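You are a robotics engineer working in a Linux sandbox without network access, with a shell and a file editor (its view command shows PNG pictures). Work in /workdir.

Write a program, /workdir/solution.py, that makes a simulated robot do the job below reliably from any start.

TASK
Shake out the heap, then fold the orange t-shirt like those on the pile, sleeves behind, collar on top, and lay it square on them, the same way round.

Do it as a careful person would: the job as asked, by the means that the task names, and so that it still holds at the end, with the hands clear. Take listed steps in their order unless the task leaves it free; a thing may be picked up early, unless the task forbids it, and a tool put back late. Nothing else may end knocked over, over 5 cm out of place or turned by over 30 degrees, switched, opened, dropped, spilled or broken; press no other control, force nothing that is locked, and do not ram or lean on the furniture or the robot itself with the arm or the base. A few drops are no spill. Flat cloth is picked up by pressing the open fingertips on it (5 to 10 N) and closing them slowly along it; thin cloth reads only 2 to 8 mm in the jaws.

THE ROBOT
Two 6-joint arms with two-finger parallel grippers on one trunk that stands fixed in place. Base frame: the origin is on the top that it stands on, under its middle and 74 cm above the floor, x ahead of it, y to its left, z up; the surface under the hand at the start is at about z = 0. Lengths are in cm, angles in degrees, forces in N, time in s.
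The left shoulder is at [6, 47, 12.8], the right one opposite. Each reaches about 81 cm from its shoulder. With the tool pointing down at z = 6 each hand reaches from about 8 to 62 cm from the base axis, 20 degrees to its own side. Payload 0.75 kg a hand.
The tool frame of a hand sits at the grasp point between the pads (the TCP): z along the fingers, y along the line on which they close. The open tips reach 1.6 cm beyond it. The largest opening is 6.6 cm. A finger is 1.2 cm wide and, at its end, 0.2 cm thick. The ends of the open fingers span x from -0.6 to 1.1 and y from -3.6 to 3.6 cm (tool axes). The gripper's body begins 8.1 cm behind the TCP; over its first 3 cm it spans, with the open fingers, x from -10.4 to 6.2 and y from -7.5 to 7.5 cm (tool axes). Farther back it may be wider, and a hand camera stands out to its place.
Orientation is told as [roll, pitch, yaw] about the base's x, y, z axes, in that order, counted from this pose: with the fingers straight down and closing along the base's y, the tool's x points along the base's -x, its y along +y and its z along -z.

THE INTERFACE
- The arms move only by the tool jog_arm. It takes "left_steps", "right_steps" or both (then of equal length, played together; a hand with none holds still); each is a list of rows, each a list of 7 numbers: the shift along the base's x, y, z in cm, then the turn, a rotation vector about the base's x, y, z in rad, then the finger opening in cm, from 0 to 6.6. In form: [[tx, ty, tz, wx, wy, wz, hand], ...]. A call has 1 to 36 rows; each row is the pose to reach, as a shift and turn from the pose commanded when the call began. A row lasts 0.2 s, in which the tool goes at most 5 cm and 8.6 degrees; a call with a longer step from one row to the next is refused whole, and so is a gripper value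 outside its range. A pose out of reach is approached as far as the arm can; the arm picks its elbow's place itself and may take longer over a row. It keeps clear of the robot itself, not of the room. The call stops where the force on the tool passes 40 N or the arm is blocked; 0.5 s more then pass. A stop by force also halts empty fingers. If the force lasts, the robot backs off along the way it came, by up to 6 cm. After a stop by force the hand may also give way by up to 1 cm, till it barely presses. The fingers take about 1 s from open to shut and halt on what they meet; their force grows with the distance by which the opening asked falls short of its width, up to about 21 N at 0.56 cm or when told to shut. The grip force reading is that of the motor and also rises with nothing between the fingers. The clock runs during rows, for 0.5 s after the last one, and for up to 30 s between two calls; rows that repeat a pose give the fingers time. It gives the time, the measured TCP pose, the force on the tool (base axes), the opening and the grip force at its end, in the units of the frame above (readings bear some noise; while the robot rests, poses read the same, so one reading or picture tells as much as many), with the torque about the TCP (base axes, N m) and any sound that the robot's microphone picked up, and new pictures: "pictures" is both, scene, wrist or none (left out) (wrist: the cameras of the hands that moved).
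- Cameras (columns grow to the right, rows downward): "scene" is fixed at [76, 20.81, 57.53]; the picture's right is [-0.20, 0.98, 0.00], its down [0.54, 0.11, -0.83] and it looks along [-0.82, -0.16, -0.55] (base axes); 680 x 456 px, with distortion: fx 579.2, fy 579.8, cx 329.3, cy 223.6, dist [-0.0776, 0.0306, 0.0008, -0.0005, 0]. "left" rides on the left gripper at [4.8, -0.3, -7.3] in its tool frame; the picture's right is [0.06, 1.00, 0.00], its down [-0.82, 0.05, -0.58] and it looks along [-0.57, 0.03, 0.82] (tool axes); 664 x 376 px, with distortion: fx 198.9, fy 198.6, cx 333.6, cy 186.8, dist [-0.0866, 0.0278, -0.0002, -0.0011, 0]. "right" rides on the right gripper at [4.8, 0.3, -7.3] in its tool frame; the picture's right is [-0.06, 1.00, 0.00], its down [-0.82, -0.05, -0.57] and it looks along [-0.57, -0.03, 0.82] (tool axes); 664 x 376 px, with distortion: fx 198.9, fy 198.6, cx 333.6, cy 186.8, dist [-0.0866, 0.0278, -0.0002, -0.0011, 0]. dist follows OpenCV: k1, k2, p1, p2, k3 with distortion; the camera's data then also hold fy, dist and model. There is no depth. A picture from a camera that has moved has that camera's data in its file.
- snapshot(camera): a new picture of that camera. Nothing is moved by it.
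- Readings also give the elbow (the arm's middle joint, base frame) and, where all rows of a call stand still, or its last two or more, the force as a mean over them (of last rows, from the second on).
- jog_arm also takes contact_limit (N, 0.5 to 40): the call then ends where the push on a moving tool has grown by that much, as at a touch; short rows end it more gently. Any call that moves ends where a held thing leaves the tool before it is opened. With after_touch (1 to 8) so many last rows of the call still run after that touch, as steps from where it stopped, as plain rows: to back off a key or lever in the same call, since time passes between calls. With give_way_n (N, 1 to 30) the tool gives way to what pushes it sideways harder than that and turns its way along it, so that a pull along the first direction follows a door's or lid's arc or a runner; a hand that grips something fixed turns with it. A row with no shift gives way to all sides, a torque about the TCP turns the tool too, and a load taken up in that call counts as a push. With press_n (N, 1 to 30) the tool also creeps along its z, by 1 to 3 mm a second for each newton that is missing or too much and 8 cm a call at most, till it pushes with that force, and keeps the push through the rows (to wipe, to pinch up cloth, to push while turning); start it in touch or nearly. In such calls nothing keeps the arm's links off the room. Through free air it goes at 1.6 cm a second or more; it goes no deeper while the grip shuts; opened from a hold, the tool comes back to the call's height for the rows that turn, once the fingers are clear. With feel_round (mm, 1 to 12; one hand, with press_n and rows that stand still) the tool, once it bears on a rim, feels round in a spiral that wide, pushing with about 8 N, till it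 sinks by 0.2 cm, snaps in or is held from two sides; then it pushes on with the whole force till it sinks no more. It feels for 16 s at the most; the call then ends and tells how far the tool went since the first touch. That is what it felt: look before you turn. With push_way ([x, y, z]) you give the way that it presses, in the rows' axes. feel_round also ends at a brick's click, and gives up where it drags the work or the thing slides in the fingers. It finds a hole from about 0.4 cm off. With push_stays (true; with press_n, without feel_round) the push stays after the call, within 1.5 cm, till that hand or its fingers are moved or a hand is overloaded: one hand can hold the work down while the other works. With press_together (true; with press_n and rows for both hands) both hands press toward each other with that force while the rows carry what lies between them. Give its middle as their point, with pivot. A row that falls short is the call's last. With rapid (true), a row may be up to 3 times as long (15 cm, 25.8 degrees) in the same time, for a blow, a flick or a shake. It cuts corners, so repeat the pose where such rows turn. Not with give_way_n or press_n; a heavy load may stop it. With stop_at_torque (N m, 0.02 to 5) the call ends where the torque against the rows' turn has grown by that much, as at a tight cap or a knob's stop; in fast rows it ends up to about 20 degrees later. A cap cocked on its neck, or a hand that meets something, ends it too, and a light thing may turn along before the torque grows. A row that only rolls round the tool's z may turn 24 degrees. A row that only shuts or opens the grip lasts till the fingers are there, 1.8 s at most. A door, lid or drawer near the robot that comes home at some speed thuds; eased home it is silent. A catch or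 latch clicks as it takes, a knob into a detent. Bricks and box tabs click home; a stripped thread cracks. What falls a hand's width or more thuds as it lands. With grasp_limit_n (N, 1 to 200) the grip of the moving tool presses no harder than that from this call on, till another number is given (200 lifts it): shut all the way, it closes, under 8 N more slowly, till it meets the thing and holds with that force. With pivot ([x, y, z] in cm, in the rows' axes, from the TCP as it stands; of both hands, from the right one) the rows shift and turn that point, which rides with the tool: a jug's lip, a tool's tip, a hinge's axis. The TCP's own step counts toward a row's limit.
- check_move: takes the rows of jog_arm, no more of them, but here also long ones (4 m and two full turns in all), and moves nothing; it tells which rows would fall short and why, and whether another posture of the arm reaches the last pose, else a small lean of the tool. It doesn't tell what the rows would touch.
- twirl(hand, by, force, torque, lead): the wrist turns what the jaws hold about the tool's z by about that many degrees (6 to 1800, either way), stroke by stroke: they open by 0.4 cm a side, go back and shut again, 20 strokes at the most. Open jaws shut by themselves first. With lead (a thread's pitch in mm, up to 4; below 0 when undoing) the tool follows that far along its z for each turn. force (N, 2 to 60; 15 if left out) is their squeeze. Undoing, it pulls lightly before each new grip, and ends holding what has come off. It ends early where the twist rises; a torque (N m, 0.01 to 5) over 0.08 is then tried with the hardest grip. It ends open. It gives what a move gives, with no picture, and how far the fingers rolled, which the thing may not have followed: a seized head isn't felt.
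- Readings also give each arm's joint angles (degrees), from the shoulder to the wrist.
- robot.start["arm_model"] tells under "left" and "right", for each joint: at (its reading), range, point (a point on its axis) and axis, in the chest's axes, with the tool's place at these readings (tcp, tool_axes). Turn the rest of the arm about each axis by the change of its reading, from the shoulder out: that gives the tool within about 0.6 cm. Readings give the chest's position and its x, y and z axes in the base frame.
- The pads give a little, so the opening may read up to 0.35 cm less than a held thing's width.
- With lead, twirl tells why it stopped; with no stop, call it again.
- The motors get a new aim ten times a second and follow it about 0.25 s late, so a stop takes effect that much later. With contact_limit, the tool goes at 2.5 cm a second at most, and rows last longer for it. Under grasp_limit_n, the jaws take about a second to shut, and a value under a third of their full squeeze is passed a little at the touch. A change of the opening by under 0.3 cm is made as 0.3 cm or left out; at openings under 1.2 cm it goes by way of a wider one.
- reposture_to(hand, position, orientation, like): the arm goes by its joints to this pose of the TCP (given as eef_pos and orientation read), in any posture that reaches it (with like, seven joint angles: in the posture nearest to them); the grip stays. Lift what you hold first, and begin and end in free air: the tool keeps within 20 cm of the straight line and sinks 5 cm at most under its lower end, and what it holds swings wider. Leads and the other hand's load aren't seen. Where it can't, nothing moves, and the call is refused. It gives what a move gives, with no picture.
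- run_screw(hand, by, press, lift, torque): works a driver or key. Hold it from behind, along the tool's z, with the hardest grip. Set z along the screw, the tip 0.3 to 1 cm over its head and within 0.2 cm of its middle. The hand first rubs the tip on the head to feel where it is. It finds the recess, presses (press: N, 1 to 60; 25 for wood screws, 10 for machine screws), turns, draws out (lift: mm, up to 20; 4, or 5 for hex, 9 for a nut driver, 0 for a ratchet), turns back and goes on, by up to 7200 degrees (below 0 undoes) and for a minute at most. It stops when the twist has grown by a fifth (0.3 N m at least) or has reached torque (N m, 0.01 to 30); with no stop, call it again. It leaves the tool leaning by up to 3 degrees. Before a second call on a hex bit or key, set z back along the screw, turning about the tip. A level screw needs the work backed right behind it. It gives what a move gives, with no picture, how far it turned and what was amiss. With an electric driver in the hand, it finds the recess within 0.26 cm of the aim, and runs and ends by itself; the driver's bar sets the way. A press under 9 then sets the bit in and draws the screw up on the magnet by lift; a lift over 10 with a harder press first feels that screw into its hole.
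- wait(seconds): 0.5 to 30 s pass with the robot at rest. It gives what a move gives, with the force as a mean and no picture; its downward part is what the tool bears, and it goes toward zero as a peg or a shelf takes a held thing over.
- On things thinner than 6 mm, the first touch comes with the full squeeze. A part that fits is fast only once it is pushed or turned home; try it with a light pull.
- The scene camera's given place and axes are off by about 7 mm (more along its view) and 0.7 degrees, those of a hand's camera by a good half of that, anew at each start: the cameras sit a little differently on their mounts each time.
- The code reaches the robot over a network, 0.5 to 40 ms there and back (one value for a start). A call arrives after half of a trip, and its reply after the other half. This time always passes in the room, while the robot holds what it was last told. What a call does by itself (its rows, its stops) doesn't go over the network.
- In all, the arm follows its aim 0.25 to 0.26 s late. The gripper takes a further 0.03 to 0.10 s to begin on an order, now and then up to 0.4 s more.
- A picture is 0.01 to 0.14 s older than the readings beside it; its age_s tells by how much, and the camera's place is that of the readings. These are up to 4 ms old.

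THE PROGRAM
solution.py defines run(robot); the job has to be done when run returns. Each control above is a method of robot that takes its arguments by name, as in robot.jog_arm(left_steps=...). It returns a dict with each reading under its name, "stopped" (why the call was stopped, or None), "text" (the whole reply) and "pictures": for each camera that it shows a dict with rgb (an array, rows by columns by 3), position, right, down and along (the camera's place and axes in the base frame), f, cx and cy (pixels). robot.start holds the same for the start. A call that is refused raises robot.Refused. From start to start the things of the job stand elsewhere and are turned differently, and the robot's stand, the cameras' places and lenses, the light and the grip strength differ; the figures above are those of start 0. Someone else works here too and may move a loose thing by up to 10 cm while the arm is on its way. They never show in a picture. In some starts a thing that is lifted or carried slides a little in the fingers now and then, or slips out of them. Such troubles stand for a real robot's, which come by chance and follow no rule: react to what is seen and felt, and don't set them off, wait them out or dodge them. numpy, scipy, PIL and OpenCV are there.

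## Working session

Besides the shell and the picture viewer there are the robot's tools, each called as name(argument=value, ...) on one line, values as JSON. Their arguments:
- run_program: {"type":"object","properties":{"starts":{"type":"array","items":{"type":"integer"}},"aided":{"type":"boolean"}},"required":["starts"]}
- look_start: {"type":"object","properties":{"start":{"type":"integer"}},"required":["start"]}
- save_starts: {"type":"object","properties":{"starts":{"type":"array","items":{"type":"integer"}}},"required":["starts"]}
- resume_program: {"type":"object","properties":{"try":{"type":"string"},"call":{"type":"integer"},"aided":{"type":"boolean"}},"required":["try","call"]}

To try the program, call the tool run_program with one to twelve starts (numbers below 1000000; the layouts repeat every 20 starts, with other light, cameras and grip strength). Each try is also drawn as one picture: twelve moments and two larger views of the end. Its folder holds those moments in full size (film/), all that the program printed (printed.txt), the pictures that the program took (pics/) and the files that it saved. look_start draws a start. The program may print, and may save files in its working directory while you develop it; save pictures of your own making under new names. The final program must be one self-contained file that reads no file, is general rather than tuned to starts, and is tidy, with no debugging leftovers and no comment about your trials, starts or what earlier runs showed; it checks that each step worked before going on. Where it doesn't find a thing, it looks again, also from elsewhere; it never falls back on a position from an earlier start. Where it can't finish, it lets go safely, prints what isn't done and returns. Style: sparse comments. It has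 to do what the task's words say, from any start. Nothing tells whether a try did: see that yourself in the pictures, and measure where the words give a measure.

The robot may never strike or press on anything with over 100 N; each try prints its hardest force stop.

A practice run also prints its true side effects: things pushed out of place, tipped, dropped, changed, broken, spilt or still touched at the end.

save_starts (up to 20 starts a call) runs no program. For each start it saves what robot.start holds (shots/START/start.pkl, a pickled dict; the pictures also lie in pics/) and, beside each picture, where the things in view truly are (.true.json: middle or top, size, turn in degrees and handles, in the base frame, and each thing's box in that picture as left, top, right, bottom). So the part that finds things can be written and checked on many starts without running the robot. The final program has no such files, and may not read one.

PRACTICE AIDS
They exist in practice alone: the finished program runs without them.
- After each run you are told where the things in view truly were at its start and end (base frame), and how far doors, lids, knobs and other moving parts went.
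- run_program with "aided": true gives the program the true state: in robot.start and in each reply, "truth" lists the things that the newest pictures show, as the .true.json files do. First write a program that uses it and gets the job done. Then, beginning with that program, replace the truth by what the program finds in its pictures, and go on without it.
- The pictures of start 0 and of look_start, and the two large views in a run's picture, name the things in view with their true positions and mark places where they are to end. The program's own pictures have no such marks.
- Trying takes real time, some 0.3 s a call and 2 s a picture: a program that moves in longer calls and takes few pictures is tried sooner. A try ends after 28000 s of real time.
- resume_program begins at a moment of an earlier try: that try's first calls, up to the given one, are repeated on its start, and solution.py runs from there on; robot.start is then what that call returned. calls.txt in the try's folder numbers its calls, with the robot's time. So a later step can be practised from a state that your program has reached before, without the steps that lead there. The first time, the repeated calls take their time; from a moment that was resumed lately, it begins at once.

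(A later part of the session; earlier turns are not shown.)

```bash
cd /workdir && cat src/f_steps.py src/g_fold.py
```

```text
# ---------------------------------------------------------------- opening the shirt out

def distance_to_segment(xy, ends):
    d = ends[1] - ends[0]
    share = np.clip((xy - ends[0]) @ d / (d @ d + 1e-9), 0, 1)
    return norm(xy - ends[0] - share * d)


def tip_near(found, xy):
    return min(found, key=lambda tip: norm(tip.point - xy) + tip.angle / 25)


class Opener(Hands):
    """Takes the shirt up by ever better points, at last by its sleeves and its hem, till it lies flat, face down."""

    def __init__(self, robot):
        super().__init__(robot)
        self.taken = []
        self.chance = np.random.default_rng(0)

    def free_tips(self, mask):
        room = np.array([self.pile.length, self.pile.width]) / 2 + 3.5
        return [tip for tip in tips(mask) if (np.abs(within(self.pile.pose, tip.point)) > room).any()]

    def whim(self):
        """Varies the choice of holds more and more, so that no poor hold is taken for ever."""
        return self.chance.normal() * np.clip(len(self.taken) - 3, 0, 8) / 8

    def take_tip(self, mask, held):
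        """Shakes the shirt out by the sharpest tip that lies far from where it was last held."""
        def worth(tip):
            return (0 if held is None else distance_to_segment(tip.point, held)) - tip.angle / 5 + 4 * self.whim()

        for tip in sorted(self.free_tips(mask), key=worth, reverse=True):
            xy = tip.point + 1.8 * tip.inward
            options = [(self.stance(h, xy, heading(tip.inward), period=180, strict=0.3), h) for h in HANDS]
            options = [option for option in options if option[0]]
            if options:
                touch, hand = min(options, key=lambda option: option[0].cost + norm(xy - SHOULDER[option[1]][:2]))
                self.taken.append('tip')
                return self.shake_out(hand, touch)
        raise Lost('no tip of the shirt is within reach')

    def pairs(self, sight, pose, score, held):
        """Kinds of hold with their two tips, the most promising first."""
        found, size = self.free_tips(sight.mask), area(sight.mask)
        if self.taken[-2:] != ['hem'] * 2 or (sight.face_up and score > 0.6):
            for a, b in hems(sight.mask):
                yield 'hem', a, b
        sharp = [tip for tip in found if tip.angle < 150]
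        if sharp and self.taken[-2:] != ['sleeves'] * 2 and self.taken[-1] != 'tip' and score > 0.32 and size > 600:
            cuffs = place(pose, [[9, 22], [9, -22]])
            a, b = (tip_near(sharp, cuff) for cuff in cuffs)
            off, length = norm(cuffs - [a.point, b.point]).max(), norm(a.point - b.point)
            if (off < 6 and length > 34) or (score > 0.45 and off < 10 and length > 31):
                yield 'sleeves', a, b
        if found and held is not None and self.taken[-4:] != ['far'] * 4 and (size > 480 or self.taken[-1] == 'tip'):
            ends = [tip_near(found, xy) for xy in held]
            found.sort(key=lambda tip: tip.angle / 12 - distance_to_segment(tip.point, held) + 3 * self.whim())
            for far in found[:3]:
                for end in sorted(ends, key=lambda tip: norm(tip.point - far.point)):
                    if norm(end.point - far.point) > 21:
                        yield 'far', far, end

    def open_further(self, sight, pose, score, held):
        """Takes the shirt up and lays it down once more; gives the points at which it was let go."""
        for kind, a, b in self.pairs(sight, pose, score, held) if self.taken else ():
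            inset = 2.2 if kind == 'hem' else 1.8
            touches = self.facing(a.point + inset * a.inward, b.point + inset * b.inward, 1.0 if kind == 'hem' else 0.5)
            if touches:
                self.taken.append(kind)
                left, right = touches['left'].point, touches['right'].point
                lies_beyond = (points(sight.mask).mean(0) - right) @ unit(heading(left - right) - 90) > 0
                return self.spread(touches, outward=lies_beyond == sight.face_up)
        return self.take_tip(sight.mask, held)

    def smooth(self, pose):
        """Strokes the shoulders outward."""
        spots = place(pose, [[10, 12.5], [10, -12.5]])
        out = unit(heading(spots[0] - spots[1])) * np.sign(spots[0, 1] - spots[1, 1])
        self.stroke(self.facing(*spots), {h: 4 * SIDE[h] * out for h in HANDS})

    def open_out(self):
        held, smoothed = None, False
        while self.arms.reading['t'] < LAST_START:
            self.make_room()
            sight = self.survey()
            pose, score = match_pattern(sight.mask)
            missing, extra = flaws(sight.mask, pose)
            placed = abs(wrap(pose[2], 180)) < 20 and abs(pose[0] - 35) < 7 and abs(pose[1] - self.lane) < 6
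            allowed = 55 if smoothed else min(32 + 6 * self.taken.count('hem'), 55)
            flat = missing < allowed and extra < 15 and area(sight.mask) > 1190
            if self.taken and placed and flat and not sight.face_up:
                if smoothed or area(sight.mask) > 1270:
                    return sight.mask, pose
                self.smooth(pose)
                smoothed = True
            else:
                held, smoothed = self.open_further(sight, pose, score, held), False
        raise Trouble('the shirt could not be spread out flat')


# ---------------------------------------------------------------- folding and stacking

class Folder(Opener):
    """Folds the face-down shirt into a packet of the pile's size. Poses are headed toward the collar."""

    def fold_edge(self, mask, pose, side, along, crease, inset, onward=0.0):
        """Takes the shirt's edge at one place over a crease that lies this far from its middle line."""
        across = side * extent(mask, pose, 1, along)[(side + 1) // 2] - inset
        spot = place(pose, [along, side * across])
        hand = 'left' if side * unit(pose[2])[0] > 0 else 'right'
        self.pinch({hand: self.stance(hand, spot, pose[2], period=180)}, opening=4)
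        self.carry_over({hand: at(place(pose, [along + onward, side * (2 * crease - across)]), 4)}, rise=0.8)

    def next_fold(self, mask, pose):
        """What to fold in next: the hem's corners, the sleeves, then whatever still sticks out."""
        half = self.pile.width / 2
        along, across = within(pose, points(mask)).T
        for side in (1, -1):
            if (side * across[np.abs(along + 16) < 0.6] > half + 3.5).any():
                return side, -16, half - 0.3, 1.0
        for side in (1, -1):
            if (side * across[np.abs(along - 8) < 0.6] > half + 4.5).any():
                sleeve = along[(side * across > 15.3) & (along > 0)]
                return side, sleeve.mean() - 1.5 if len(sleeve) > 150 else 8, half + 0.3, 1.5, 1.5
        far = np.abs(across).argmax()
        side = int(np.sign(across[far]))
        if side * across[far] > half + 2.4:
            near = (side * (across[far] - across) < 1) & (np.abs(along - along[far]) < 8)
            return side, np.median(along[near]), half - 0.2, 1.0

    def fold_sides(self, mask, pose):
        for _ in range(11):
            fold = self.next_fold(mask, pose)
            if not fold:
                return mask
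            with suppress(Slip):
                self.fold_edge(mask, pose, *fold)
            mask = self.survey(1.0).mask
        raise Trouble('the sides do not stay folded')

    def fold_in_half(self, mask, angle):
        strip = block_round(mask, angle, 0)
        if not (38 < strip.length < 47 and abs(strip.width - self.pile.width - 0.7) < 3.2):
            raise Trouble('the sides are not folded neatly')
        crease = strip.length / 2 - self.pile.length - 0.6
        edges = extent(mask, strip.pose, 1, 4 - strip.length / 2)
        across = edges.mean() + np.array([-1, 1]) * max(np.ptp(edges) / 2 - 2, 6.6)
        spots = np.array([[extent(mask, strip.pose, 0, b)[0] + 1.8, b] for b in across])
        touches = self.facing(*place(strip.pose, spots))
        self.pinch(touches, opening=4)
        goals = {}
        for h, touch in touches.items():
            along, b = within(strip.pose, touch.point)
            goals[h] = at(place(strip.pose, [2 * crease - along, b - edges.mean()]), 4.5)
        self.carry_over(goals, rise=0.8)
        return self.find_packet(angle)

    def find_packet(self, angle):
        mask = self.survey(1.5).mask
        packet = block_round(mask, angle, 3.0)
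        if max(abs(np.subtract(packet[1:3], self.pile[1:3]) - 0.6)) > 2.4 or fill_of(mask, packet) < 0.8:
            raise Trouble('the shirt is not folded neatly')
        return packet, mask

    def slide_packet(self, packet, goal):
        """Both hands press on the packet and move it toward a pose, by a quarter turn at most."""
        d = goal[:2] - packet.pose[:2]
        turn = np.clip(wrap(goal[2] - packet.pose[2]), -90, 90) if norm(d) < 9 else 0.0
        stops = []
        for share in np.linspace(0, 1, int(max(abs(turn) / 10, norm(d) / 1.5)) + 2):
            angle = turn * (share - 0.5)
            stops.append({h: Touch(packet.pose[:2] + d * share + SIDE[h] * (7 + share * abs(turn) / 150) * unit(90 + angle),
                                   tool(0.7 * angle - 90 * SIDE[h], 28), 0) for h in HANDS})
        self.set_down(stops[0], 4, packet.height - 0.8)
        self.arms.move({h: [Way(rows=4)] + [Way(self.arms.position(h) + at(stop[h].point - stops[0][h].point, 0), stop[h].rotation)
                                            for stop in stops[1:]] for h in HANDS}, press_n=3)
        self.arms.shift({h: 10 * UP for h in HANDS})
        return self.find_packet(packet.pose[2] + turn)

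    def ready_packet(self, packet, mask):
        """Brings the packet clear of the pile's way, with its crease at the far end."""
        goal = np.array([31, max(-9, self.mat[1] - 9.5), 180])
        for _ in range(7):
            d = packet.pose[:2] - goal[:2]
            if abs(d[0]) < 8 and -4 < d[1] < 2 and abs(wrap(packet.pose[2] - 180)) < 20:
                return packet, mask
            packet, mask = self.slide_packet(packet, goal)
        raise Trouble('the folded shirt could not be turned')

    def lay_on_pile(self, packet, mask, nudge):
        """Lifts the packet by the ends of its crease and lays it on the pile with the collar's leaf up."""
        across = np.array([-1, 1]) * max(packet.width / 2 - 2.5, 6.6)
        spots = [[extent(mask, packet.pose, 0, b)[0] + 1.3, b] for b in across]
        self.pinch(self.facing(*place(packet.pose, spots)), opening=4, height=packet.height - 1)
        half, hang, top = self.span() / 2 + 0.3, packet.length - 1.3, self.pile.height + 0.5
        line = np.r_[place(packet.pose, np.mean(spots, 0)), wrap(packet.pose[2], 180)]
        way = np.sign(unit(packet.pose[2])[0])
        self.abreast(half, [(way, packet.height + 6, 30), (7 * way, packet.height + 16, 32), (10 * way, top + hang + 5, 35)],
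                     line, step=3.5)
        self.check_grip(HANDS)
        line, end = np.r_[place(self.pile.pose, nudge), self.pile.pose[2]], 2.5 - packet.length / 2
        self.abreast(half, [(15, top + hang + 4, 40)] * 4, line, step=3)
        self.check_grip(HANDS)
        self.abreast(half, [(15, top + hang + 0.5, 40), (13, top + hang - 3.5, 40), (end + 14, top + 13, 35),
                            (end + 5, top + 6.5, 30), (end + 1, top + 3.2, 30), (end, top + 2.2, 30)], line, step=2.5)
        self.let_go({h: 2.5 * SIDE[h] * unit(line[2] + 90) for h in HANDS})

    def misfit(self):
        """How far the shirt lies off the pile, along and across, and how the stack looks; None if it is untidy."""
        self.arms.move({h: self.parked(h)[:1 if h == 'left' else 2] for h in HANDS})
        views, height = self.look_at(self.pile.pose[:2]), self.pile.height + 2
        things, white = from_above(views, height)
        middle = filled(rectangle(self.pile.pose, self.pile.length - 3, self.pile.width - 3))
        stack, seen = max(things, key=lambda thing: area(thing & middle), default=None), pile_in(views, height)
        if seen and area(white & middle) > 22:
            q, half = within(self.pile.pose, outline(stack)), np.array(self.pile[1:3]) / 2
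            over = np.maximum([q.max(0) - half, -q.min(0) - half], 0)
            mark = np.median(within(seen.pose, points(white & middle)), 0)
            if over.sum(0).max() < 6 and over.min(0).max() < 1.5 and abs(mark[1]) < 2.5 and abs(wrap(seen.pose[2] - self.pile.pose[2])) < 15:
                return over[0] - over[1], over.max(), seen

    def take_off_pile(self):
        spot = place(self.pile.pose, [-7, -3])
        self.shake_out('left', self.stance('left', spot, -90, period=180, strict=0.3), self.pile.height + 2.5)

    def stack(self, packet, mask):
        self.arms.move({'right': self.parked('right')})
        self.find_pile()
        angle, nudge = np.clip(self.pile.pose[2], -15, -3), np.zeros(2)
        self.slide_pile(np.array([29.5 - 0.17 * angle, packet.pose[1] + 25, angle]), 1)
        for _ in range(3):
            self.lay_on_pile(packet, mask, nudge)
            found = self.misfit()
            if not found:
                break
            shift, overhang, seen = found
            if overhang < 2.1:
                return self.adopt(seen)
            packet = packet._replace(pose=np.r_[place(self.pile.pose, shift), seen.pose[2]], height=self.pile.height + 3.5)
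            mask, nudge = filled(rectangle(*packet[:3])), nudge - 0.7 * shift
        raise Trouble('the shirt does not lie square on the pile')

    def adopt(self, stack):
        """From here on the pile is known by the look of the shirt on top of it."""
        if self.home is not None:
            self.home = np.r_[place(self.home, within(self.pile.pose, stack.pose[:2])), self.home[2]]
        self.pile = stack

    def fold(self):
        try:
            mask, pose = self.open_out()
        except Lost:
            self.take_off_pile()
            mask, pose = self.open_out()
        strip = self.fold_sides(mask, pose)
        self.stack(*self.ready_packet(*self.fold_in_half(strip, pose[2])))

    def put_pile_back(self):
        if self.home is not None:
            self.find_pile()
            self.slide_pile(self.home, -1)
        self.arms.move({h: self.parked(h) for h in HANDS})

    def attempt(self, step, tries):
        """Tries a step till it works; gives what went wrong last if it never does."""
        for _ in range(tries):
            try:
                return step()
            except Trouble as trouble:
                problem = trouble
                self.put_down()
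            if self.arms.reading['t'] > LAST_START and step == self.fold:
                break
        return problem

    def work(self):
        problem = self.attempt(self.find_places, 3) or self.attempt(self.fold, 20)
        if problem:
            print(f'Not done: the shirt is not folded and laid square on the pile ({problem}).')
        problem = self.attempt(self.put_pile_back, 3)
        if problem:
            print(f'Not done: the pile is not back in its place ({problem}).')


def run(robot):
    Folder(robot).work()
```

```bash
cd /workdir && cat src/y_dev.py src/z1.py src/z2.py src/z3.py tools/build.sh; ls tools; ls | head -50; ls -d tries/* 2>/dev/null | tail -5
```

```text
# ================================================================ development only
import time, pickle, os
_log = open('log.txt', 'a')
def log(*a): print(*a, file=_log, flush=True)
np.set_printoptions(precision=1, suppress=True)

class Proxy:
    def __init__(s, robot):
        s.r, s.start, s.Refused, s.calls, s.t0, s.tr = robot, robot.start, robot.Refused, 0, time.time(), {}
        s.note(robot.start)
    def note(s, res):
        for t in res.get('truth') or []:
            s.tr[t['name'] + (str(round(t['centre'][2])) if 'folded' in t['name'] else '')] = t
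    def jog_arm(s, **kw):
        import sys
        f = sys._getframe(2)
        while f.f_code.co_name in ('move', 'shift', 'abreast', 'play'): f = f.f_back
        s.calls += 1
        try: res = s.r.jog_arm(**kw)
        except s.Refused as e: log('REFUSED', f.f_code.co_name, e); raise
        s.note(res)
        hs = [h for h in HANDS if h + '_steps' in kw]
        log('#%d [%s] t=%.1f r=%.0f n=%d' % (s.calls, f.f_code.co_name, res['t'], time.time() - s.t0, len(kw[hs[0] + '_steps'])), ' | '.join('%s %s %s F%s w%s' % (h[0], np.array(res[h + '_eef_pos']), np.round(res[h + '_orientation']).astype(int), np.round(res[h + '_ft_force']).astype(int), res[h + '_gripper_width']) for h in hs))
        for l in res['text'].split('\n'):
            if not l.startswith(('t:', 'left_', 'right_', 'chest', 'left joints allow', 'right joints allow', 'stops so far')): log('      >', l)
        return res
    def reposture_to(s, **kw):
        s.calls += 1; log('REPOSTURE', kw); return s.r.reposture_to(**kw)
    def snapshot(s, **kw):
        s.calls += 1; return s.r.snapshot(**kw)
    def snap(s, tag='', cam='scene'):
        res = s.r.snapshot(camera=cam); s.calls += 1; s.note(res)
        cv2.imwrite('s%03d_%s.png' % (s.calls, tag), res['pictures'][cam]['rgb'][..., ::-1])
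    def shirt(s):
        return s.tr.get('orange t-shirt')

def mosaic(views, z, pile=None):
    total = np.zeros(GX.shape); acc = np.zeros(GX.shape + (3,))
    for v in views:
        im = cv2.remap(np.dstack([v.rgb, v.clear]).astype(np.float32), *v.project(np.dstack([GX, GY, np.full_like(GX, z)])), cv2.INTER_LINEAR)
        seen = im[..., 3] > .99
        if pile: seen &= ~hidden_by(v, pile, z)
        h = v.p[2] - z; steep = h * h / (h * h + (GX - v.p[0]) ** 2 + (GY - v.p[1]) ** 2)
        w = np.minimum(cv2.distanceTransform(seen.astype(np.uint8), cv2.DIST_L2, 3) / 10, 1) * steep ** 6 / h ** 2
        total += w; acc += im[..., :3] * w[..., None]
    return np.clip(acc / np.maximum(total, 1e-15)[..., None], 0, 255).astype(np.uint8)[..., ::-1].copy()

_from_above = from_above
LAST = {}
def from_above(views, z, pile=None):
    LAST.update(views=views, z=z, pile=pile)
    return _from_above(views, z, pile)

class Dev(Folder):
    def __init__(s, robot):
        s.px = Proxy(robot); super().__init__(s.px); s.name = None
    def dump(s):
        if s.name: pickle.dump(s.data, open(s.name + '.pkl', 'wb'))
    def survey(s, z=0.6):
        sight = super().survey(z); t = s.px.shirt()
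        s.name = 'o%03d' % s.px.calls
        cv2.imwrite(s.name + '.png', mosaic(LAST['views'], LAST['z'], LAST['pile']))
        pose, score = match_pattern(sight.mask) if z < .7 else (np.zeros(3), 0)
        s.data = dict(mask=sight.mask, print=sight.face_up, pose=pose, score=score, truth=t, mat=s.mat, pile=tuple(s.pile), lane=s.lane, marks=[])
        s.dump(); b = block_round(sight.mask, 0, 0)
        log('SURVEY', s.name, 'area %.0f up %d' % (area(sight.mask), sight.face_up), *(('score %.2f' % score, pose, 'flaws %.0f %.0f' % flaws(sight.mask, pose)) if z < .7 else (b.pose, np.array(b[1:3]), 'fill %.2f' % fill_of(sight.mask, b))), t and (t['lies_open'], t['top_z']))
        return sight
    def set_down(s, touches, *a, **k):
        if s.name and touches and all(touches.values()):
            s.data['marks'] += [(h, t.point, t.rotation[:2, 1]) for h, t in touches.items()]; s.dump()
        return super().set_down(touches, *a, **k)
    def find_pile(s):
        r = super().find_pile()
        t = max([t for t in s.px.tr.values() if 'folded' in t['name']], key=lambda t: t['centre'][2], default=None)
        log('PILE', s.pile.pose, np.array(s.pile[1:]), 'true', t and (t['centre'], t['yaw'] + 90))
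        cv2.imwrite('q%03d.png' % s.px.calls, mosaic(LAST['views'], LAST['z']))
        return r
    def misfit(s):
        r = super().misfit(); cv2.imwrite('q%03d.png' % s.px.calls, mosaic(LAST['views'], LAST['z']))
        s.px.snap('laid'); log('LAID', r, s.px.shirt()); return r
    def put_down(s):
        import sys
        log('TROUBLE', repr(sys.exc_info()[1])); s.px.snap('trouble'); super().put_down()
    def open_further(s, *a):
        r = super().open_further(*a); log('STEP', len(s.taken), s.taken[-1]); return r
    def find_places(s):
        super().find_places(); log('PLACES', s.mat, s.arms.arm['left'].offsets, s.arms.arm['right'].offsets, s.pile)
    def fold_edge(s, mask, pose, *a):
        log('FOLD', np.array(a, float)); return super().fold_edge(mask, pose, *a)
LAST_START = 520
def inspect(job):
    try:
        views = job.look_at(job.pile.pose[:2]); cv2.imwrite('e_top.png', mosaic(views, 6.0)); cv2.imwrite('e_raw.png', views[0].rgb[..., ::-1])
        views = job.look({'left': at(place(job.pile.pose, [-4, -17]), 14)}, -70, 25); cv2.imwrite('e_side.png', views[0].rgb[..., ::-1])
        job.arms.move({'left': [Way(at(job.arms.position('left'), 24))]})
    except Exception as e: log('INSPECT', repr(e))
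def run(robot):
    job = Dev(robot)
    try: job.work()
    except Exception:
        import traceback; log('CRASH', traceback.format_exc()); print('CRASH')
    inspect(job); job.px.snap('end'); log('END', job.px.shirt())
def run(robot):
    job = Dev(robot)
    job.mat = np.array([42.43, -7.62, 0.45, 48.24, 55.29]); job.pile = Block(np.array([34.4, 35, -18.8]), 22.2, 18.4, 3.6); job.lane = -4.17
    job.stack(*job.ready_packet(*job.find_packet(180)))
    job.arms.move({h: job.parked(h) for h in HANDS}); job.px.snap('end')
def run(robot):
    job = Dev(robot); job.find_places(); out = []
    y = job.mat[1]
    P = [(20,14,0,0,30),(45,14,0,0,24),(35,14,-90,0,22),(35,14,-90,30,22),(50,13,-70,30,20),(22,14,-60,10,20),(24,20,-130,20,22),(40,20,-150,0,22),(45,15,-30,30,20),(30,20,30,0,22),(32,14,-86,50,40),(30,14,0,0,32)]
    for x,dy,yaw,lean,z in P:
        try: r = job.arms.move({h: [Way((x, y+dy*SIDE[h], z), tool(yaw*SIDE[h], lean), 6.6)] for h in HANDS}, pictures='wrist')
        except Trouble as e: log(e); continue
        for h in HANDS: out.append((h, r['pictures'][h], r[h+'_joint angles'], job.arms.position(h), job.arms.rotation(h)))
    pickle.dump((job.mat, out, robot.start['arm_model']), open('cal.pkl', 'wb'))
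#!/bin/bash
cd /workdir; cat src/[a-x]_*.py > solution.py; [ -n "$1" ] && cat src/y_dev.py src/$1.py >> solution.py; python3 -c "import ast;ast.parse(open('solution.py').read())"
after.py
build.sh
cal1.py
col.py
data.py
fake.py
fit1.py
folds.py
grid.py
kin.py
kin2.py
last.sh
mont.py
orth.py
pics.py
seq.py
dev
pics
runs
shots
solution.py
src
start0
tools
v
```

```bash
cd /workdir && cat tools/seq.py tools/after.py tools/folds.py tools/data.py tools/last.sh tools/mont.py; cat tools/kin2.py
```

```text
# usage: seq.py RUNGLOB [scale] ; env K=starts, A/B = first/last survey, COLS
import sys,glob,pickle,os
sys.path[:0]=['tools']
from mont import mont
for f in 'a_head b_arms c_eyes d_shape'.split(): exec(open(f'src/{f}.py').read())
E=os.environ.get; rows=[]
for d in sorted(glob.glob('runs/'+sys.argv[1]),key=lambda s:(s.split('_start')[0],int(s.split('start')[1]))):
    k=d.split('start')[1]
    if E('K') and k not in E('K').split(','): continue
    r=[]
    for f in sorted(glob.glob(d+'/o[0-9]*.pkl'))[int(E('A',0)):int(E('B',99))]:
        D=pickle.load(open(f,'rb')); im=cv2.imread(f[:-3]+'png')
        c=lambda p: tuple(int(v) for v in np.round(to_cells(np.array(p[:2],float))))
        if D['score']>.5: cv2.polylines(im,[np.round(to_cells(place(D['pose'],PATTERN))).astype(np.int32)],True,(0,255,0))
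        if D.get('truth') and not E('NT'):
            for i,p in enumerate(D['truth']['own_corners']+[D['truth']['neck']]): cv2.putText(im,'HHSSN'[i],tuple(np.array(c(p))+[-4,4]),0,.45,(0,0,0),2)
        for m in D['marks']:
            if m[0]=='line': cv2.arrowedLine(im,c(m[1]),c(m[2]),(0,255,255),1)
            else: cv2.line(im,c(m[1]-2.2*m[2]),c(m[1]+2.2*m[2]),(255,255,255) if m[0]=='left' else (255,255,0),2)
        y0=c([0,D['lane']])[0]
        r.append((im[25:335,y0-150:y0+150],f"{k} {os.path.basename(f)[1:4]} {D['score']:.2f} {area(D['mask']):.0f}"))
    rows.append(r)
n=max(len(r) for r in rows)
if E('COLS'): a=sum(rows,[]); n=int(E('COLS'))
else: a=sum([r+[(np.zeros((10,10,3),np.uint8),'')]*(n-len(r)) for r in rows],[])
mont([x[0] for x in a],n,'v/a.png',float(sys.argv[2]) if len(sys.argv)>2 else .7,[x[1] for x in a])
# usage: after.py RUN kind : surveys that follow a step of that kind
exec(open('/workdir/tools/data.py').read())
ims=[];n=[]
for d in sorted(glob.glob('runs/%s_*'%sys.argv[1]),key=lambda s:int(s.split('start')[1])):
    L=[l for l in open(d+'/log.txt') if l.startswith(('STEP','SURVEY','FOLD'))]
    for i,l in enumerate(L[:-1]):
        if l.startswith('STEP') and l.split()[-1]==sys.argv[2] and L[i+1].startswith('SURVEY'):
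            s=L[i+1].split(); D=pickle.load(open(f'{d}/{s[1]}.pkl','rb')); im=cv2.imread(f'{d}/{s[1]}.png')
            ok=any(x.startswith('FOLD') for x in L[i+2:i+4]); sm=i+2<len(L) and L[i+2].startswith('SURVEY')
            cv2.polylines(im,[np.round(to_cells(place(D['pose'],CORE))).astype(np.int32)],True,(0,255,0) if ok else (0,0,255))
            y0=int(to_cells(np.array([0,D['lane']]))[0]); ims.append(im[35:320,y0-140:y0+140]); n.append('%s %s a%s f%.0f%s'%(d.split('start')[1],s[1][1:],s[3],flaws(D['mask'],D['pose'])[0],' sm'*sm))
mont(ims,8,'v/a.png',float(sys.argv[3]),n)
# usage: folds.py RUN starts scale : per fold attempt: flat, strip, packet, ready packet, laid
exec(open('/workdir/tools/data.py').read())
ims=[];n=[]
for k in sys.argv[2].split(','):
    d='runs/%s_start%s'%(sys.argv[1],k); L=[l.strip() for l in open(d+'/log.txt')]; seq=[]; last=None; lastcall=0; on=False; out=[]
    for l in L:
        m=re.match(r'#(\d+)',l)
        if m: lastcall=int(m.group(1))
        if l.startswith('SURVEY'):
            last=l.split()[1]
            if on: seq.append(last)
        if l.startswith('FOLD'):
            if not on: seq=[last]; on=True; nf=0
            nf=len(seq)
        if l.startswith('LAID') and on: out.append([seq[0]]+seq[nf:nf+2]+[seq[-1] if len(seq)>nf+2 else None,'q%03d'%lastcall]); on=False
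        if l.startswith('TROUBLE') and on: out.append(([seq[0]]+seq[nf:nf+2]+[seq[-1] if len(seq)>nf+2 else None]+[None]*3)[:5]); on=False
    for row in out:
        for f in row:
            if not f: ims.append(np.zeros((10,10,3),np.uint8)); n.append(''); continue
            im=cv2.imread(f'{d}/{f}.png')
            if f[0]=='o':
                D=pickle.load(open(f'{d}/{f}.pkl','rb')); y0=int(to_cells(np.array([0,D['lane']]))[0]); c=lambda p: tuple(int(v) for v in np.round(to_cells(np.array(p[:2],float))))
                for m in D['marks']: cv2.line(im,c(m[1]-2*m[2]),c(m[1]+2*m[2]),(255,255,255) if m[0]=='left' else (255,255,0),2)
                ims.append(im[45:320,y0-125:y0+125]); n.append('%s %s z%s'%(k,f,D['truth'] and D['truth']['top_z']))
            else: ims.append(im[75:350,110:360]); n.append(k+' '+f)
mont(ims,int(os.environ.get('C',10)),'v/a.png',float(sys.argv[3]),n)
import sys,glob,pickle,os,re
sys.path[:0]=['/workdir/tools']
from mont import mont
for f in 'a_head b_arms c_eyes d_shape'.split(): exec(open(f'/workdir/src/{f}.py').read())
def surveys(pat):
    out=[]
    for d in sorted(sum([glob.glob('/workdir/runs/%s_*'%p) for p in pat.split()],[]),key=lambda s:(s.split('_start')[0],int(s.split('start')[1]))):
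        held=None; prev=None; kind=None
        for l in open(d+'/log.txt'):
            m=re.match(r'#\d+ \[(\w+)\]',l)
            if m and m.group(1) in('spread','shake_out','put_down','stroke','carry_over'):
                P=[np.array(x.split(),float) for x in re.findall(r'[lr] \[([^\]]*)\] \[',l)]
                held=np.array(P)[:,:2]; kind=m.group(1)
            if l.startswith('SURVEY'):
                n=l.split()[1]; D=pickle.load(open(f'{d}/{n}.pkl','rb'))
                if D['score'] and D['truth']:
                    D.update(name=d.split('/')[-1].replace('_start','.')[1:]+' '+n[1:],file=f'{d}/{n}.png',held=held,kind=kind,prev=prev)
                    D['K']=np.array(D['truth']['own_corners']+[D['truth']['neck']])[:,:2]
                    if prev is not None: prev['next']=D
                    out.append(D); prev=D
                held=None; kind=None
    return out
def label(D,p,r=6.5):
    d=norm(D['K']-p); d[4]-=2.5; i=d.argmin()
    return int(i) if d[i]<r else -1
def pair(D):
    a,b=[label(D,p) for p in D['held']]
    s=''.join(sorted('HHSSN?'[i] for i in (a,b)))
    if s=='HS': s='HSside' if a+b==3 else 'HSdiag'
    return s
def inside(D):
    o=outline(D['mask']); return np.array([norm(o-k).min() for k in D['K']])
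def tile(D,extra=None,flip=False):
    im=cv2.imread(D['file']); c=lambda p: tuple(int(v) for v in np.round(to_cells(np.array(p[:2],float))))
    if extra: extra(im,c)
    for i,p in enumerate(D['K']): cv2.putText(im,'HHSSN'[i],tuple(np.array(c(p))+[-5,5]),0,.55,(0,0,0),2)
    y0=c([0,D['lane']])[0]; return im[35:320,y0-145:y0+145]
#!/bin/bash
cd /workdir; d=$(ls -dt runs/* | head -1); echo $d $(date +%T); [ -z "$Q" ] && grep -v 'snap\|look\]' $d/log.txt | uniq | cut -c1-${W:-200}; tail -1 $d/calls.txt
python3 - $d <<'P'
import sys,glob,cv2,os
sys.path[:0]=['tools']
from mont import mont
d=sys.argv[1]; fs=sorted(glob.glob(d+'/s[0-9]*.png')+glob.glob(d+'/[oq][0-9]*.png'),key=os.path.getmtime)
fs=sorted(fs,key=lambda f:int(os.path.basename(f)[1:4]))
ims=[]
for f in fs:
    im=cv2.imread(f)
    ims.append(cv2.resize(im[30:340,20:480],None,fx=1.47,fy=1.47) if os.path.basename(f)[0] in 'oq' else im)
mont(ims,int(os.environ.get('C',3)),'v/a.png',float(os.environ.get('S',.7)),[os.path.basename(f)[:-4] for f in fs])
P
import sys,cv2,numpy as np
def mont(files,cols,out,scale=1.0,labels=None):
    ims=[cv2.imread(f) if isinstance(f,str) else f for f in files]
    ims=[cv2.resize(i,None,fx=scale,fy=scale,interpolation=cv2.INTER_AREA if scale<1 else cv2.INTER_CUBIC) for i in ims]
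    h=max(i.shape[0] for i in ims);w=max(i.shape[1] for i in ims)
    rows=(len(ims)+cols-1)//cols
    M=np.zeros((rows*h,cols*w,3),np.uint8)
    for k,i in enumerate(ims):
        r,c=divmod(k,cols);M[r*h:r*h+i.shape[0],c*w:c*w+i.shape[1]]=i
        t=labels[k] if labels else (files[k].split('/')[-1][:-4] if isinstance(files[k],str) else str(k))
        cv2.putText(M,str(t),(c*w+4,r*h+14),0,0.5,(0,0,0),3);cv2.putText(M,str(t),(c*w+4,r*h+14),0,0.5,(255,255,255),1)
    cv2.imwrite(out,M)
if __name__=='__main__':
    mont(sys.argv[4:],int(sys.argv[2]),sys.argv[1],float(sys.argv[3]))
exec(open('/workdir/tools/fake.py').read())
import traceback
from collections import Counter,defaultdict
S=pickle.load(open('/tmp/S.pkl','rb')); rng=np.random.default_rng(1)
def label(D,p,r=6.5):
    d=norm(D['K']-p); d[4]-=2.5; i=d.argmin(); return int(i) if d[i]<r else -1
def cls(D,a,b):
    i,j=label(D,a),label(D,b); s=''.join(sorted('HHSSN?'[k] for k in (i,j)))
    return ('HSs' if i+j==3 else 'HSd') if s=='HS' else s
class K(Folder):
    def set_down(s,t,*a,**k): s.t=t; return super().set_down(t,*a,**k)
R=defaultdict(Counter); T=[]
for D in S[int(sys.argv[1])::int(sys.argv[2])]:
    j=K(Proxy(Fake())); j.mat=D['mat']; j.pile=Block(*D['pile']); j.lane=D['lane']
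    for a in j.arms.arm.values(): a.offsets=rng.normal(size=6)*[1.2,.6,.6,4,2,2]
    j.taken={None:[],'shake_out':['tip'],'spread':['far'],'put_down':['far'],'stroke':['hem'],'carry_over':['hem']}[D['kind']][:]
    held=D['held'] if D['kind'] in('shake_out','spread') else None
    if held is not None: held=held[[0,-1]]
    prev=cls(D,*held) if D['kind']=='spread' else str(D['kind'])
    j.look_over_mat(); BAD.clear(); t0=j.arms.reading['t']
    try:
        j.open_further(Sight(D['mask'],area(D['print'])>6),D['pose'],D['score'],held); j.look_over_mat(); T.append(j.arms.reading['t']-t0)
        R[prev][j.taken[-1]+':'+(cls(D,*[t.point for t in j.t.values()]) if len(j.t)==2 else '')]+=1
    except Trouble:
        print(D['name'],j.taken,[l.split(', in ')[-1] for l in traceback.format_exc().split('\n') if ', in ' in l][2:],{h:(t.point.round(),) for h,t in getattr(j,'t',{}).items()})
    for b in BAD[:2]: print(D['name'],*b)
for k in sorted(R): print(k,dict(R[k].most_common()))
print(np.mean(T))
```

```bash
cd /workdir && python3 tools/folds.py 036 2,0,1,7,3,4,8,9 0.75 && ls runs/036_start9 | head -80 && grep -h -E 'LAID|PLACES' runs/036_start*/log.txt | cut -c1-260
```

```text
calls.txt
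e_raw.png
e_side.png
e_top.png
film
film.png
log.txt
o009.pkl
o009.png
o018.pkl
o018.png
o030.pkl
o030.png
o042.pkl
o042.png
o055.pkl
o055.png
o062.pkl
o062.png
o069.pkl
o069.png
o076.pkl
o076.png
o083.pkl
o083.png
o090.pkl
o090.png
o129.pkl
o129.png
o138.pkl
o138.png
o151.pkl
o151.png
o169.pkl
o169.png
o177.pkl
o177.png
o185.pkl
o185.png
o193.pkl
o193.png
o200.pkl
o200.png
pics
printed.txt
q006.png
q092.png
q096.png
q100.png
q104.png
q114.png
q177.png
q185.png
q193.png
q203.png
q207.png
q211.png
q215.png
s115_laid.png
s116_trouble.png
s201_trouble.png
s220_end.png
solution.py
PLACES [42.2  2.3  0.3 48.2 55.3] [ 0.3 -0.6  0.2 -1.4 -1.  -0.1] [-0.5  0.1  0.3  0.5 -0.2  0.5] Block(pose=array([33.9, 33.1,  3.5]), length=22.3309326171875, width=18.067703247070312, height=np.float64(3.658892451272408))
LAID (array([0.3, 0.3]), np.float64(0.7817833914798822), Block(pose=array([30.9, 18.9,  3.7]), length=21.989181518554688, width=18.9375057220459, height=np.float64(5.658892451272408))) {'name': 'orange t-shirt', 'centre': [30.4, 19.5, 5.7], 'corners': [[42.3, 
PLACES [37.3  2.5 -0.1 48.7 55.8] [-1.1 -0.6  0.6  2.6 -1.3 -0.1] [-1.3  0.1 -0.3  1.8  0.8 -3.5] Block(pose=array([ 29.1,  40.4, -13.5]), length=22.325233459472656, width=18.373210906982422, height=np.float64(3.7351044931522335))
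LAID (array([0. , 0.2]), np.float64(0.24409030729634118), Block(pose=array([ 29.8,  20.9, -13. ]), length=21.416431427001953, width=18.587915420532227, height=np.float64(5.7351044931522335))) {'name': 'orange t-shirt', 'centre': [28.1, 21.2, 5.9], 'corners': [
PLACES [41.9 -8.1 -0.8 48.2 55.4] [ 0.3 -0.4  0.1 -3.3 -1.  -0.5] [-1.4  0.5  0.1  1.6  1.4  1.5] Block(pose=array([31.5, 26.3, 20.7]), length=22.09125328063965, width=17.900070190429688, height=np.float64(3.7305345665444527))
PLACES [41.7  2.6 -0.7 47.8 54.7] [-0.4  0.2  0.4  0.  -1.  -6.2] [ 1.7  0.9 -0.8 -3.9  0.1  4.9] Block(pose=array([ 31.8,  44.9, -17.1]), length=22.121517181396484, width=18.509878158569336, height=np.float64(3.6762308626859537))
PLACES [42.  -6.8  0.1 47.8 54.8] [ 1.5 -0.5  0.2 -1.3  0.7  3.1] [-3.  -1.1  0.7 10.5 -2.3 -1. ] Block(pose=array([31.2, 30.2, 16. ]), length=22.1866455078125, width=17.968570709228516, height=np.float64(3.599679799166788))
PLACES [42.4 -7.6  0.1 48.1 55.2] [-1.8 -0.3 -0.2  4.2 -1.3  1.2] [ 1.   0.  -0.1 -2.3 -1.5  0.6] Block(pose=array([ 34.5,  35. , -19.2]), length=21.88870620727539, width=18.285518646240234, height=np.float64(3.8528109585405104))
LAID (array([ 0.5, -0.5]), np.float64(0.5087685784809484), Block(pose=array([ 31.2,  16.5, -15.5]), length=22.137855529785156, width=18.567523956298828, height=np.float64(5.852810958540511))) {'name': 'orange t-shirt', 'centre': [30.0, 16.3, 6.0], 'corners': [
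PLACES [41.8 -7.8 -0.3 48.4 55.5] [-1.1 -0.9  0.1  1.1 -1.1  1. ] [-0.   0.  -0.1 -1.1  1.5 -0.9] Block(pose=array([31.8, 33. , -6. ]), length=22.63455581665039, width=18.685850143432617, height=np.float64(3.4795395853748636))
LAID None {'name': 'orange t-shirt', 'centre': [30.6, 16.4, 5.6], 'corners': [[42.7, 24.8, 4.9], [21.3, 26.1, 5.8], [20.1, 8.3, 4.8], [42.1, 5.6, 4.6]], 'top_z': 7.8, 'own_corners': [[35.7, 21.0, 4.9], [35.4, 11.8, 5.3], [36.1, 15.7, 4.3], [35.9, 23.3, 4.5]], 
PLACES [37.2 -2.5  0.1 48.5 55.5] [ 0.8 -1.  -0.2 -2.1 -0.4  0.8] [-1.1 -0.9  0.2  4.  -0.3  1.3] Block(pose=array([29. , 31.3,  3.1]), length=22.582061767578125, width=18.277807235717773, height=np.float64(3.6147239340964363))
LAID None {'name': 'orange t-shirt', 'centre': [30.0, 19.8, 5.7], 'corners': [[43.0, 12.4, 4.3], [40.8, 29.0, 1.9], [21.4, 29.6, 5.7], [21.2, 9.3, 5.6]], 'top_z': 8.2, 'own_corners': [[36.4, 23.3, 4.9], [34.1, 15.0, 5.4], [37.2, 13.9, 4.3], [32.3, 22.3, 5.2]],
PLACES [42.1 -2.8 -0.3 47.6 54.4] [-0.5  0.2  0.7  0.2 -2.5 -1.7] [-0.6 -0.   0.1  1.4 -0.6  5.2] Block(pose=array([31.1, 37.7,  4.2]), length=22.08698081970215, width=18.4455509185791, height=np.float64(3.7105900110140047))
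PLACES [37.  -7.3 -0.2 48.3 55.5] [-0.5 -0.2  0.2  2.4 -1.7 -4.3] [-0.2  0.1 -0.1  0.3  0.  -0.7] Block(pose=array([26.1, 34.2, 17.2]), length=21.721784591674805, width=17.964685440063477, height=np.float64(3.8596307360074267))
LAID (array([-0.8,  1.8]), np.float64(1.9043061769839618), Block(pose=array([28.3, 17.4,  4.6]), length=21.2668514251709, width=19.18927001953125, height=np.float64(5.859630736007427))) {'name': 'orange t-shirt', 'centre': [27.4, 17.2, 5.7], 'corners': [[39.4,
PLACES [42.4 -7.5 -0.4 48.3 55.5] [ 0.3 -0.4  0.5 -1.6 -3.4 -1.3] [-0.7 -0.4 -0.1  1.4  0.   0.2] Block(pose=array([32.2, 26.3, 18.8]), length=22.401878356933594, width=18.04558563232422, height=np.float64(3.4546235873799542))
LAID None {'name': 'orange t-shirt', 'centre': [32.2, 17.2, 5.7], 'corners': [[45.0, 10.3, 4.4], [41.6, 27.4, 2.8], [22.0, 25.5, 6.1], [23.9, 7.8, 4.9]], 'top_z': 8.2, 'own_corners': [[38.4, 24.9, 4.5], [38.7, 12.3, 4.3], [38.2, 9.2, 4.9], [34.8, 18.3, 6.1]], 
PLACES [31.7 -7.1 -0.  48.2 55.3] [-0.5  0.2 -0.3  2.8  1.8  3.7] [-0.5 -0.5 -0.6  1.5  2.   2.6] Block(pose=array([24.4, 27.2, 13.1]), length=22.4124813079834, width=18.198022842407227, height=np.float64(3.622123545922441))
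LAID None {'name': 'orange t-shirt', 'centre': [27.9, 18.0, 5.9], 'corners': [[42.0, 14.0, 3.8], [39.6, 26.2, 4.7], [18.1, 24.7, 6.2], [19.7, 10.1, 5.7]], 'top_z': 8.6, 'own_corners': [[35.8, 19.4, 4.6], [36.0, 13.9, 4.8], [29.8, 16.9, 5.7], [30.6, 22.7, 6.4]]
```

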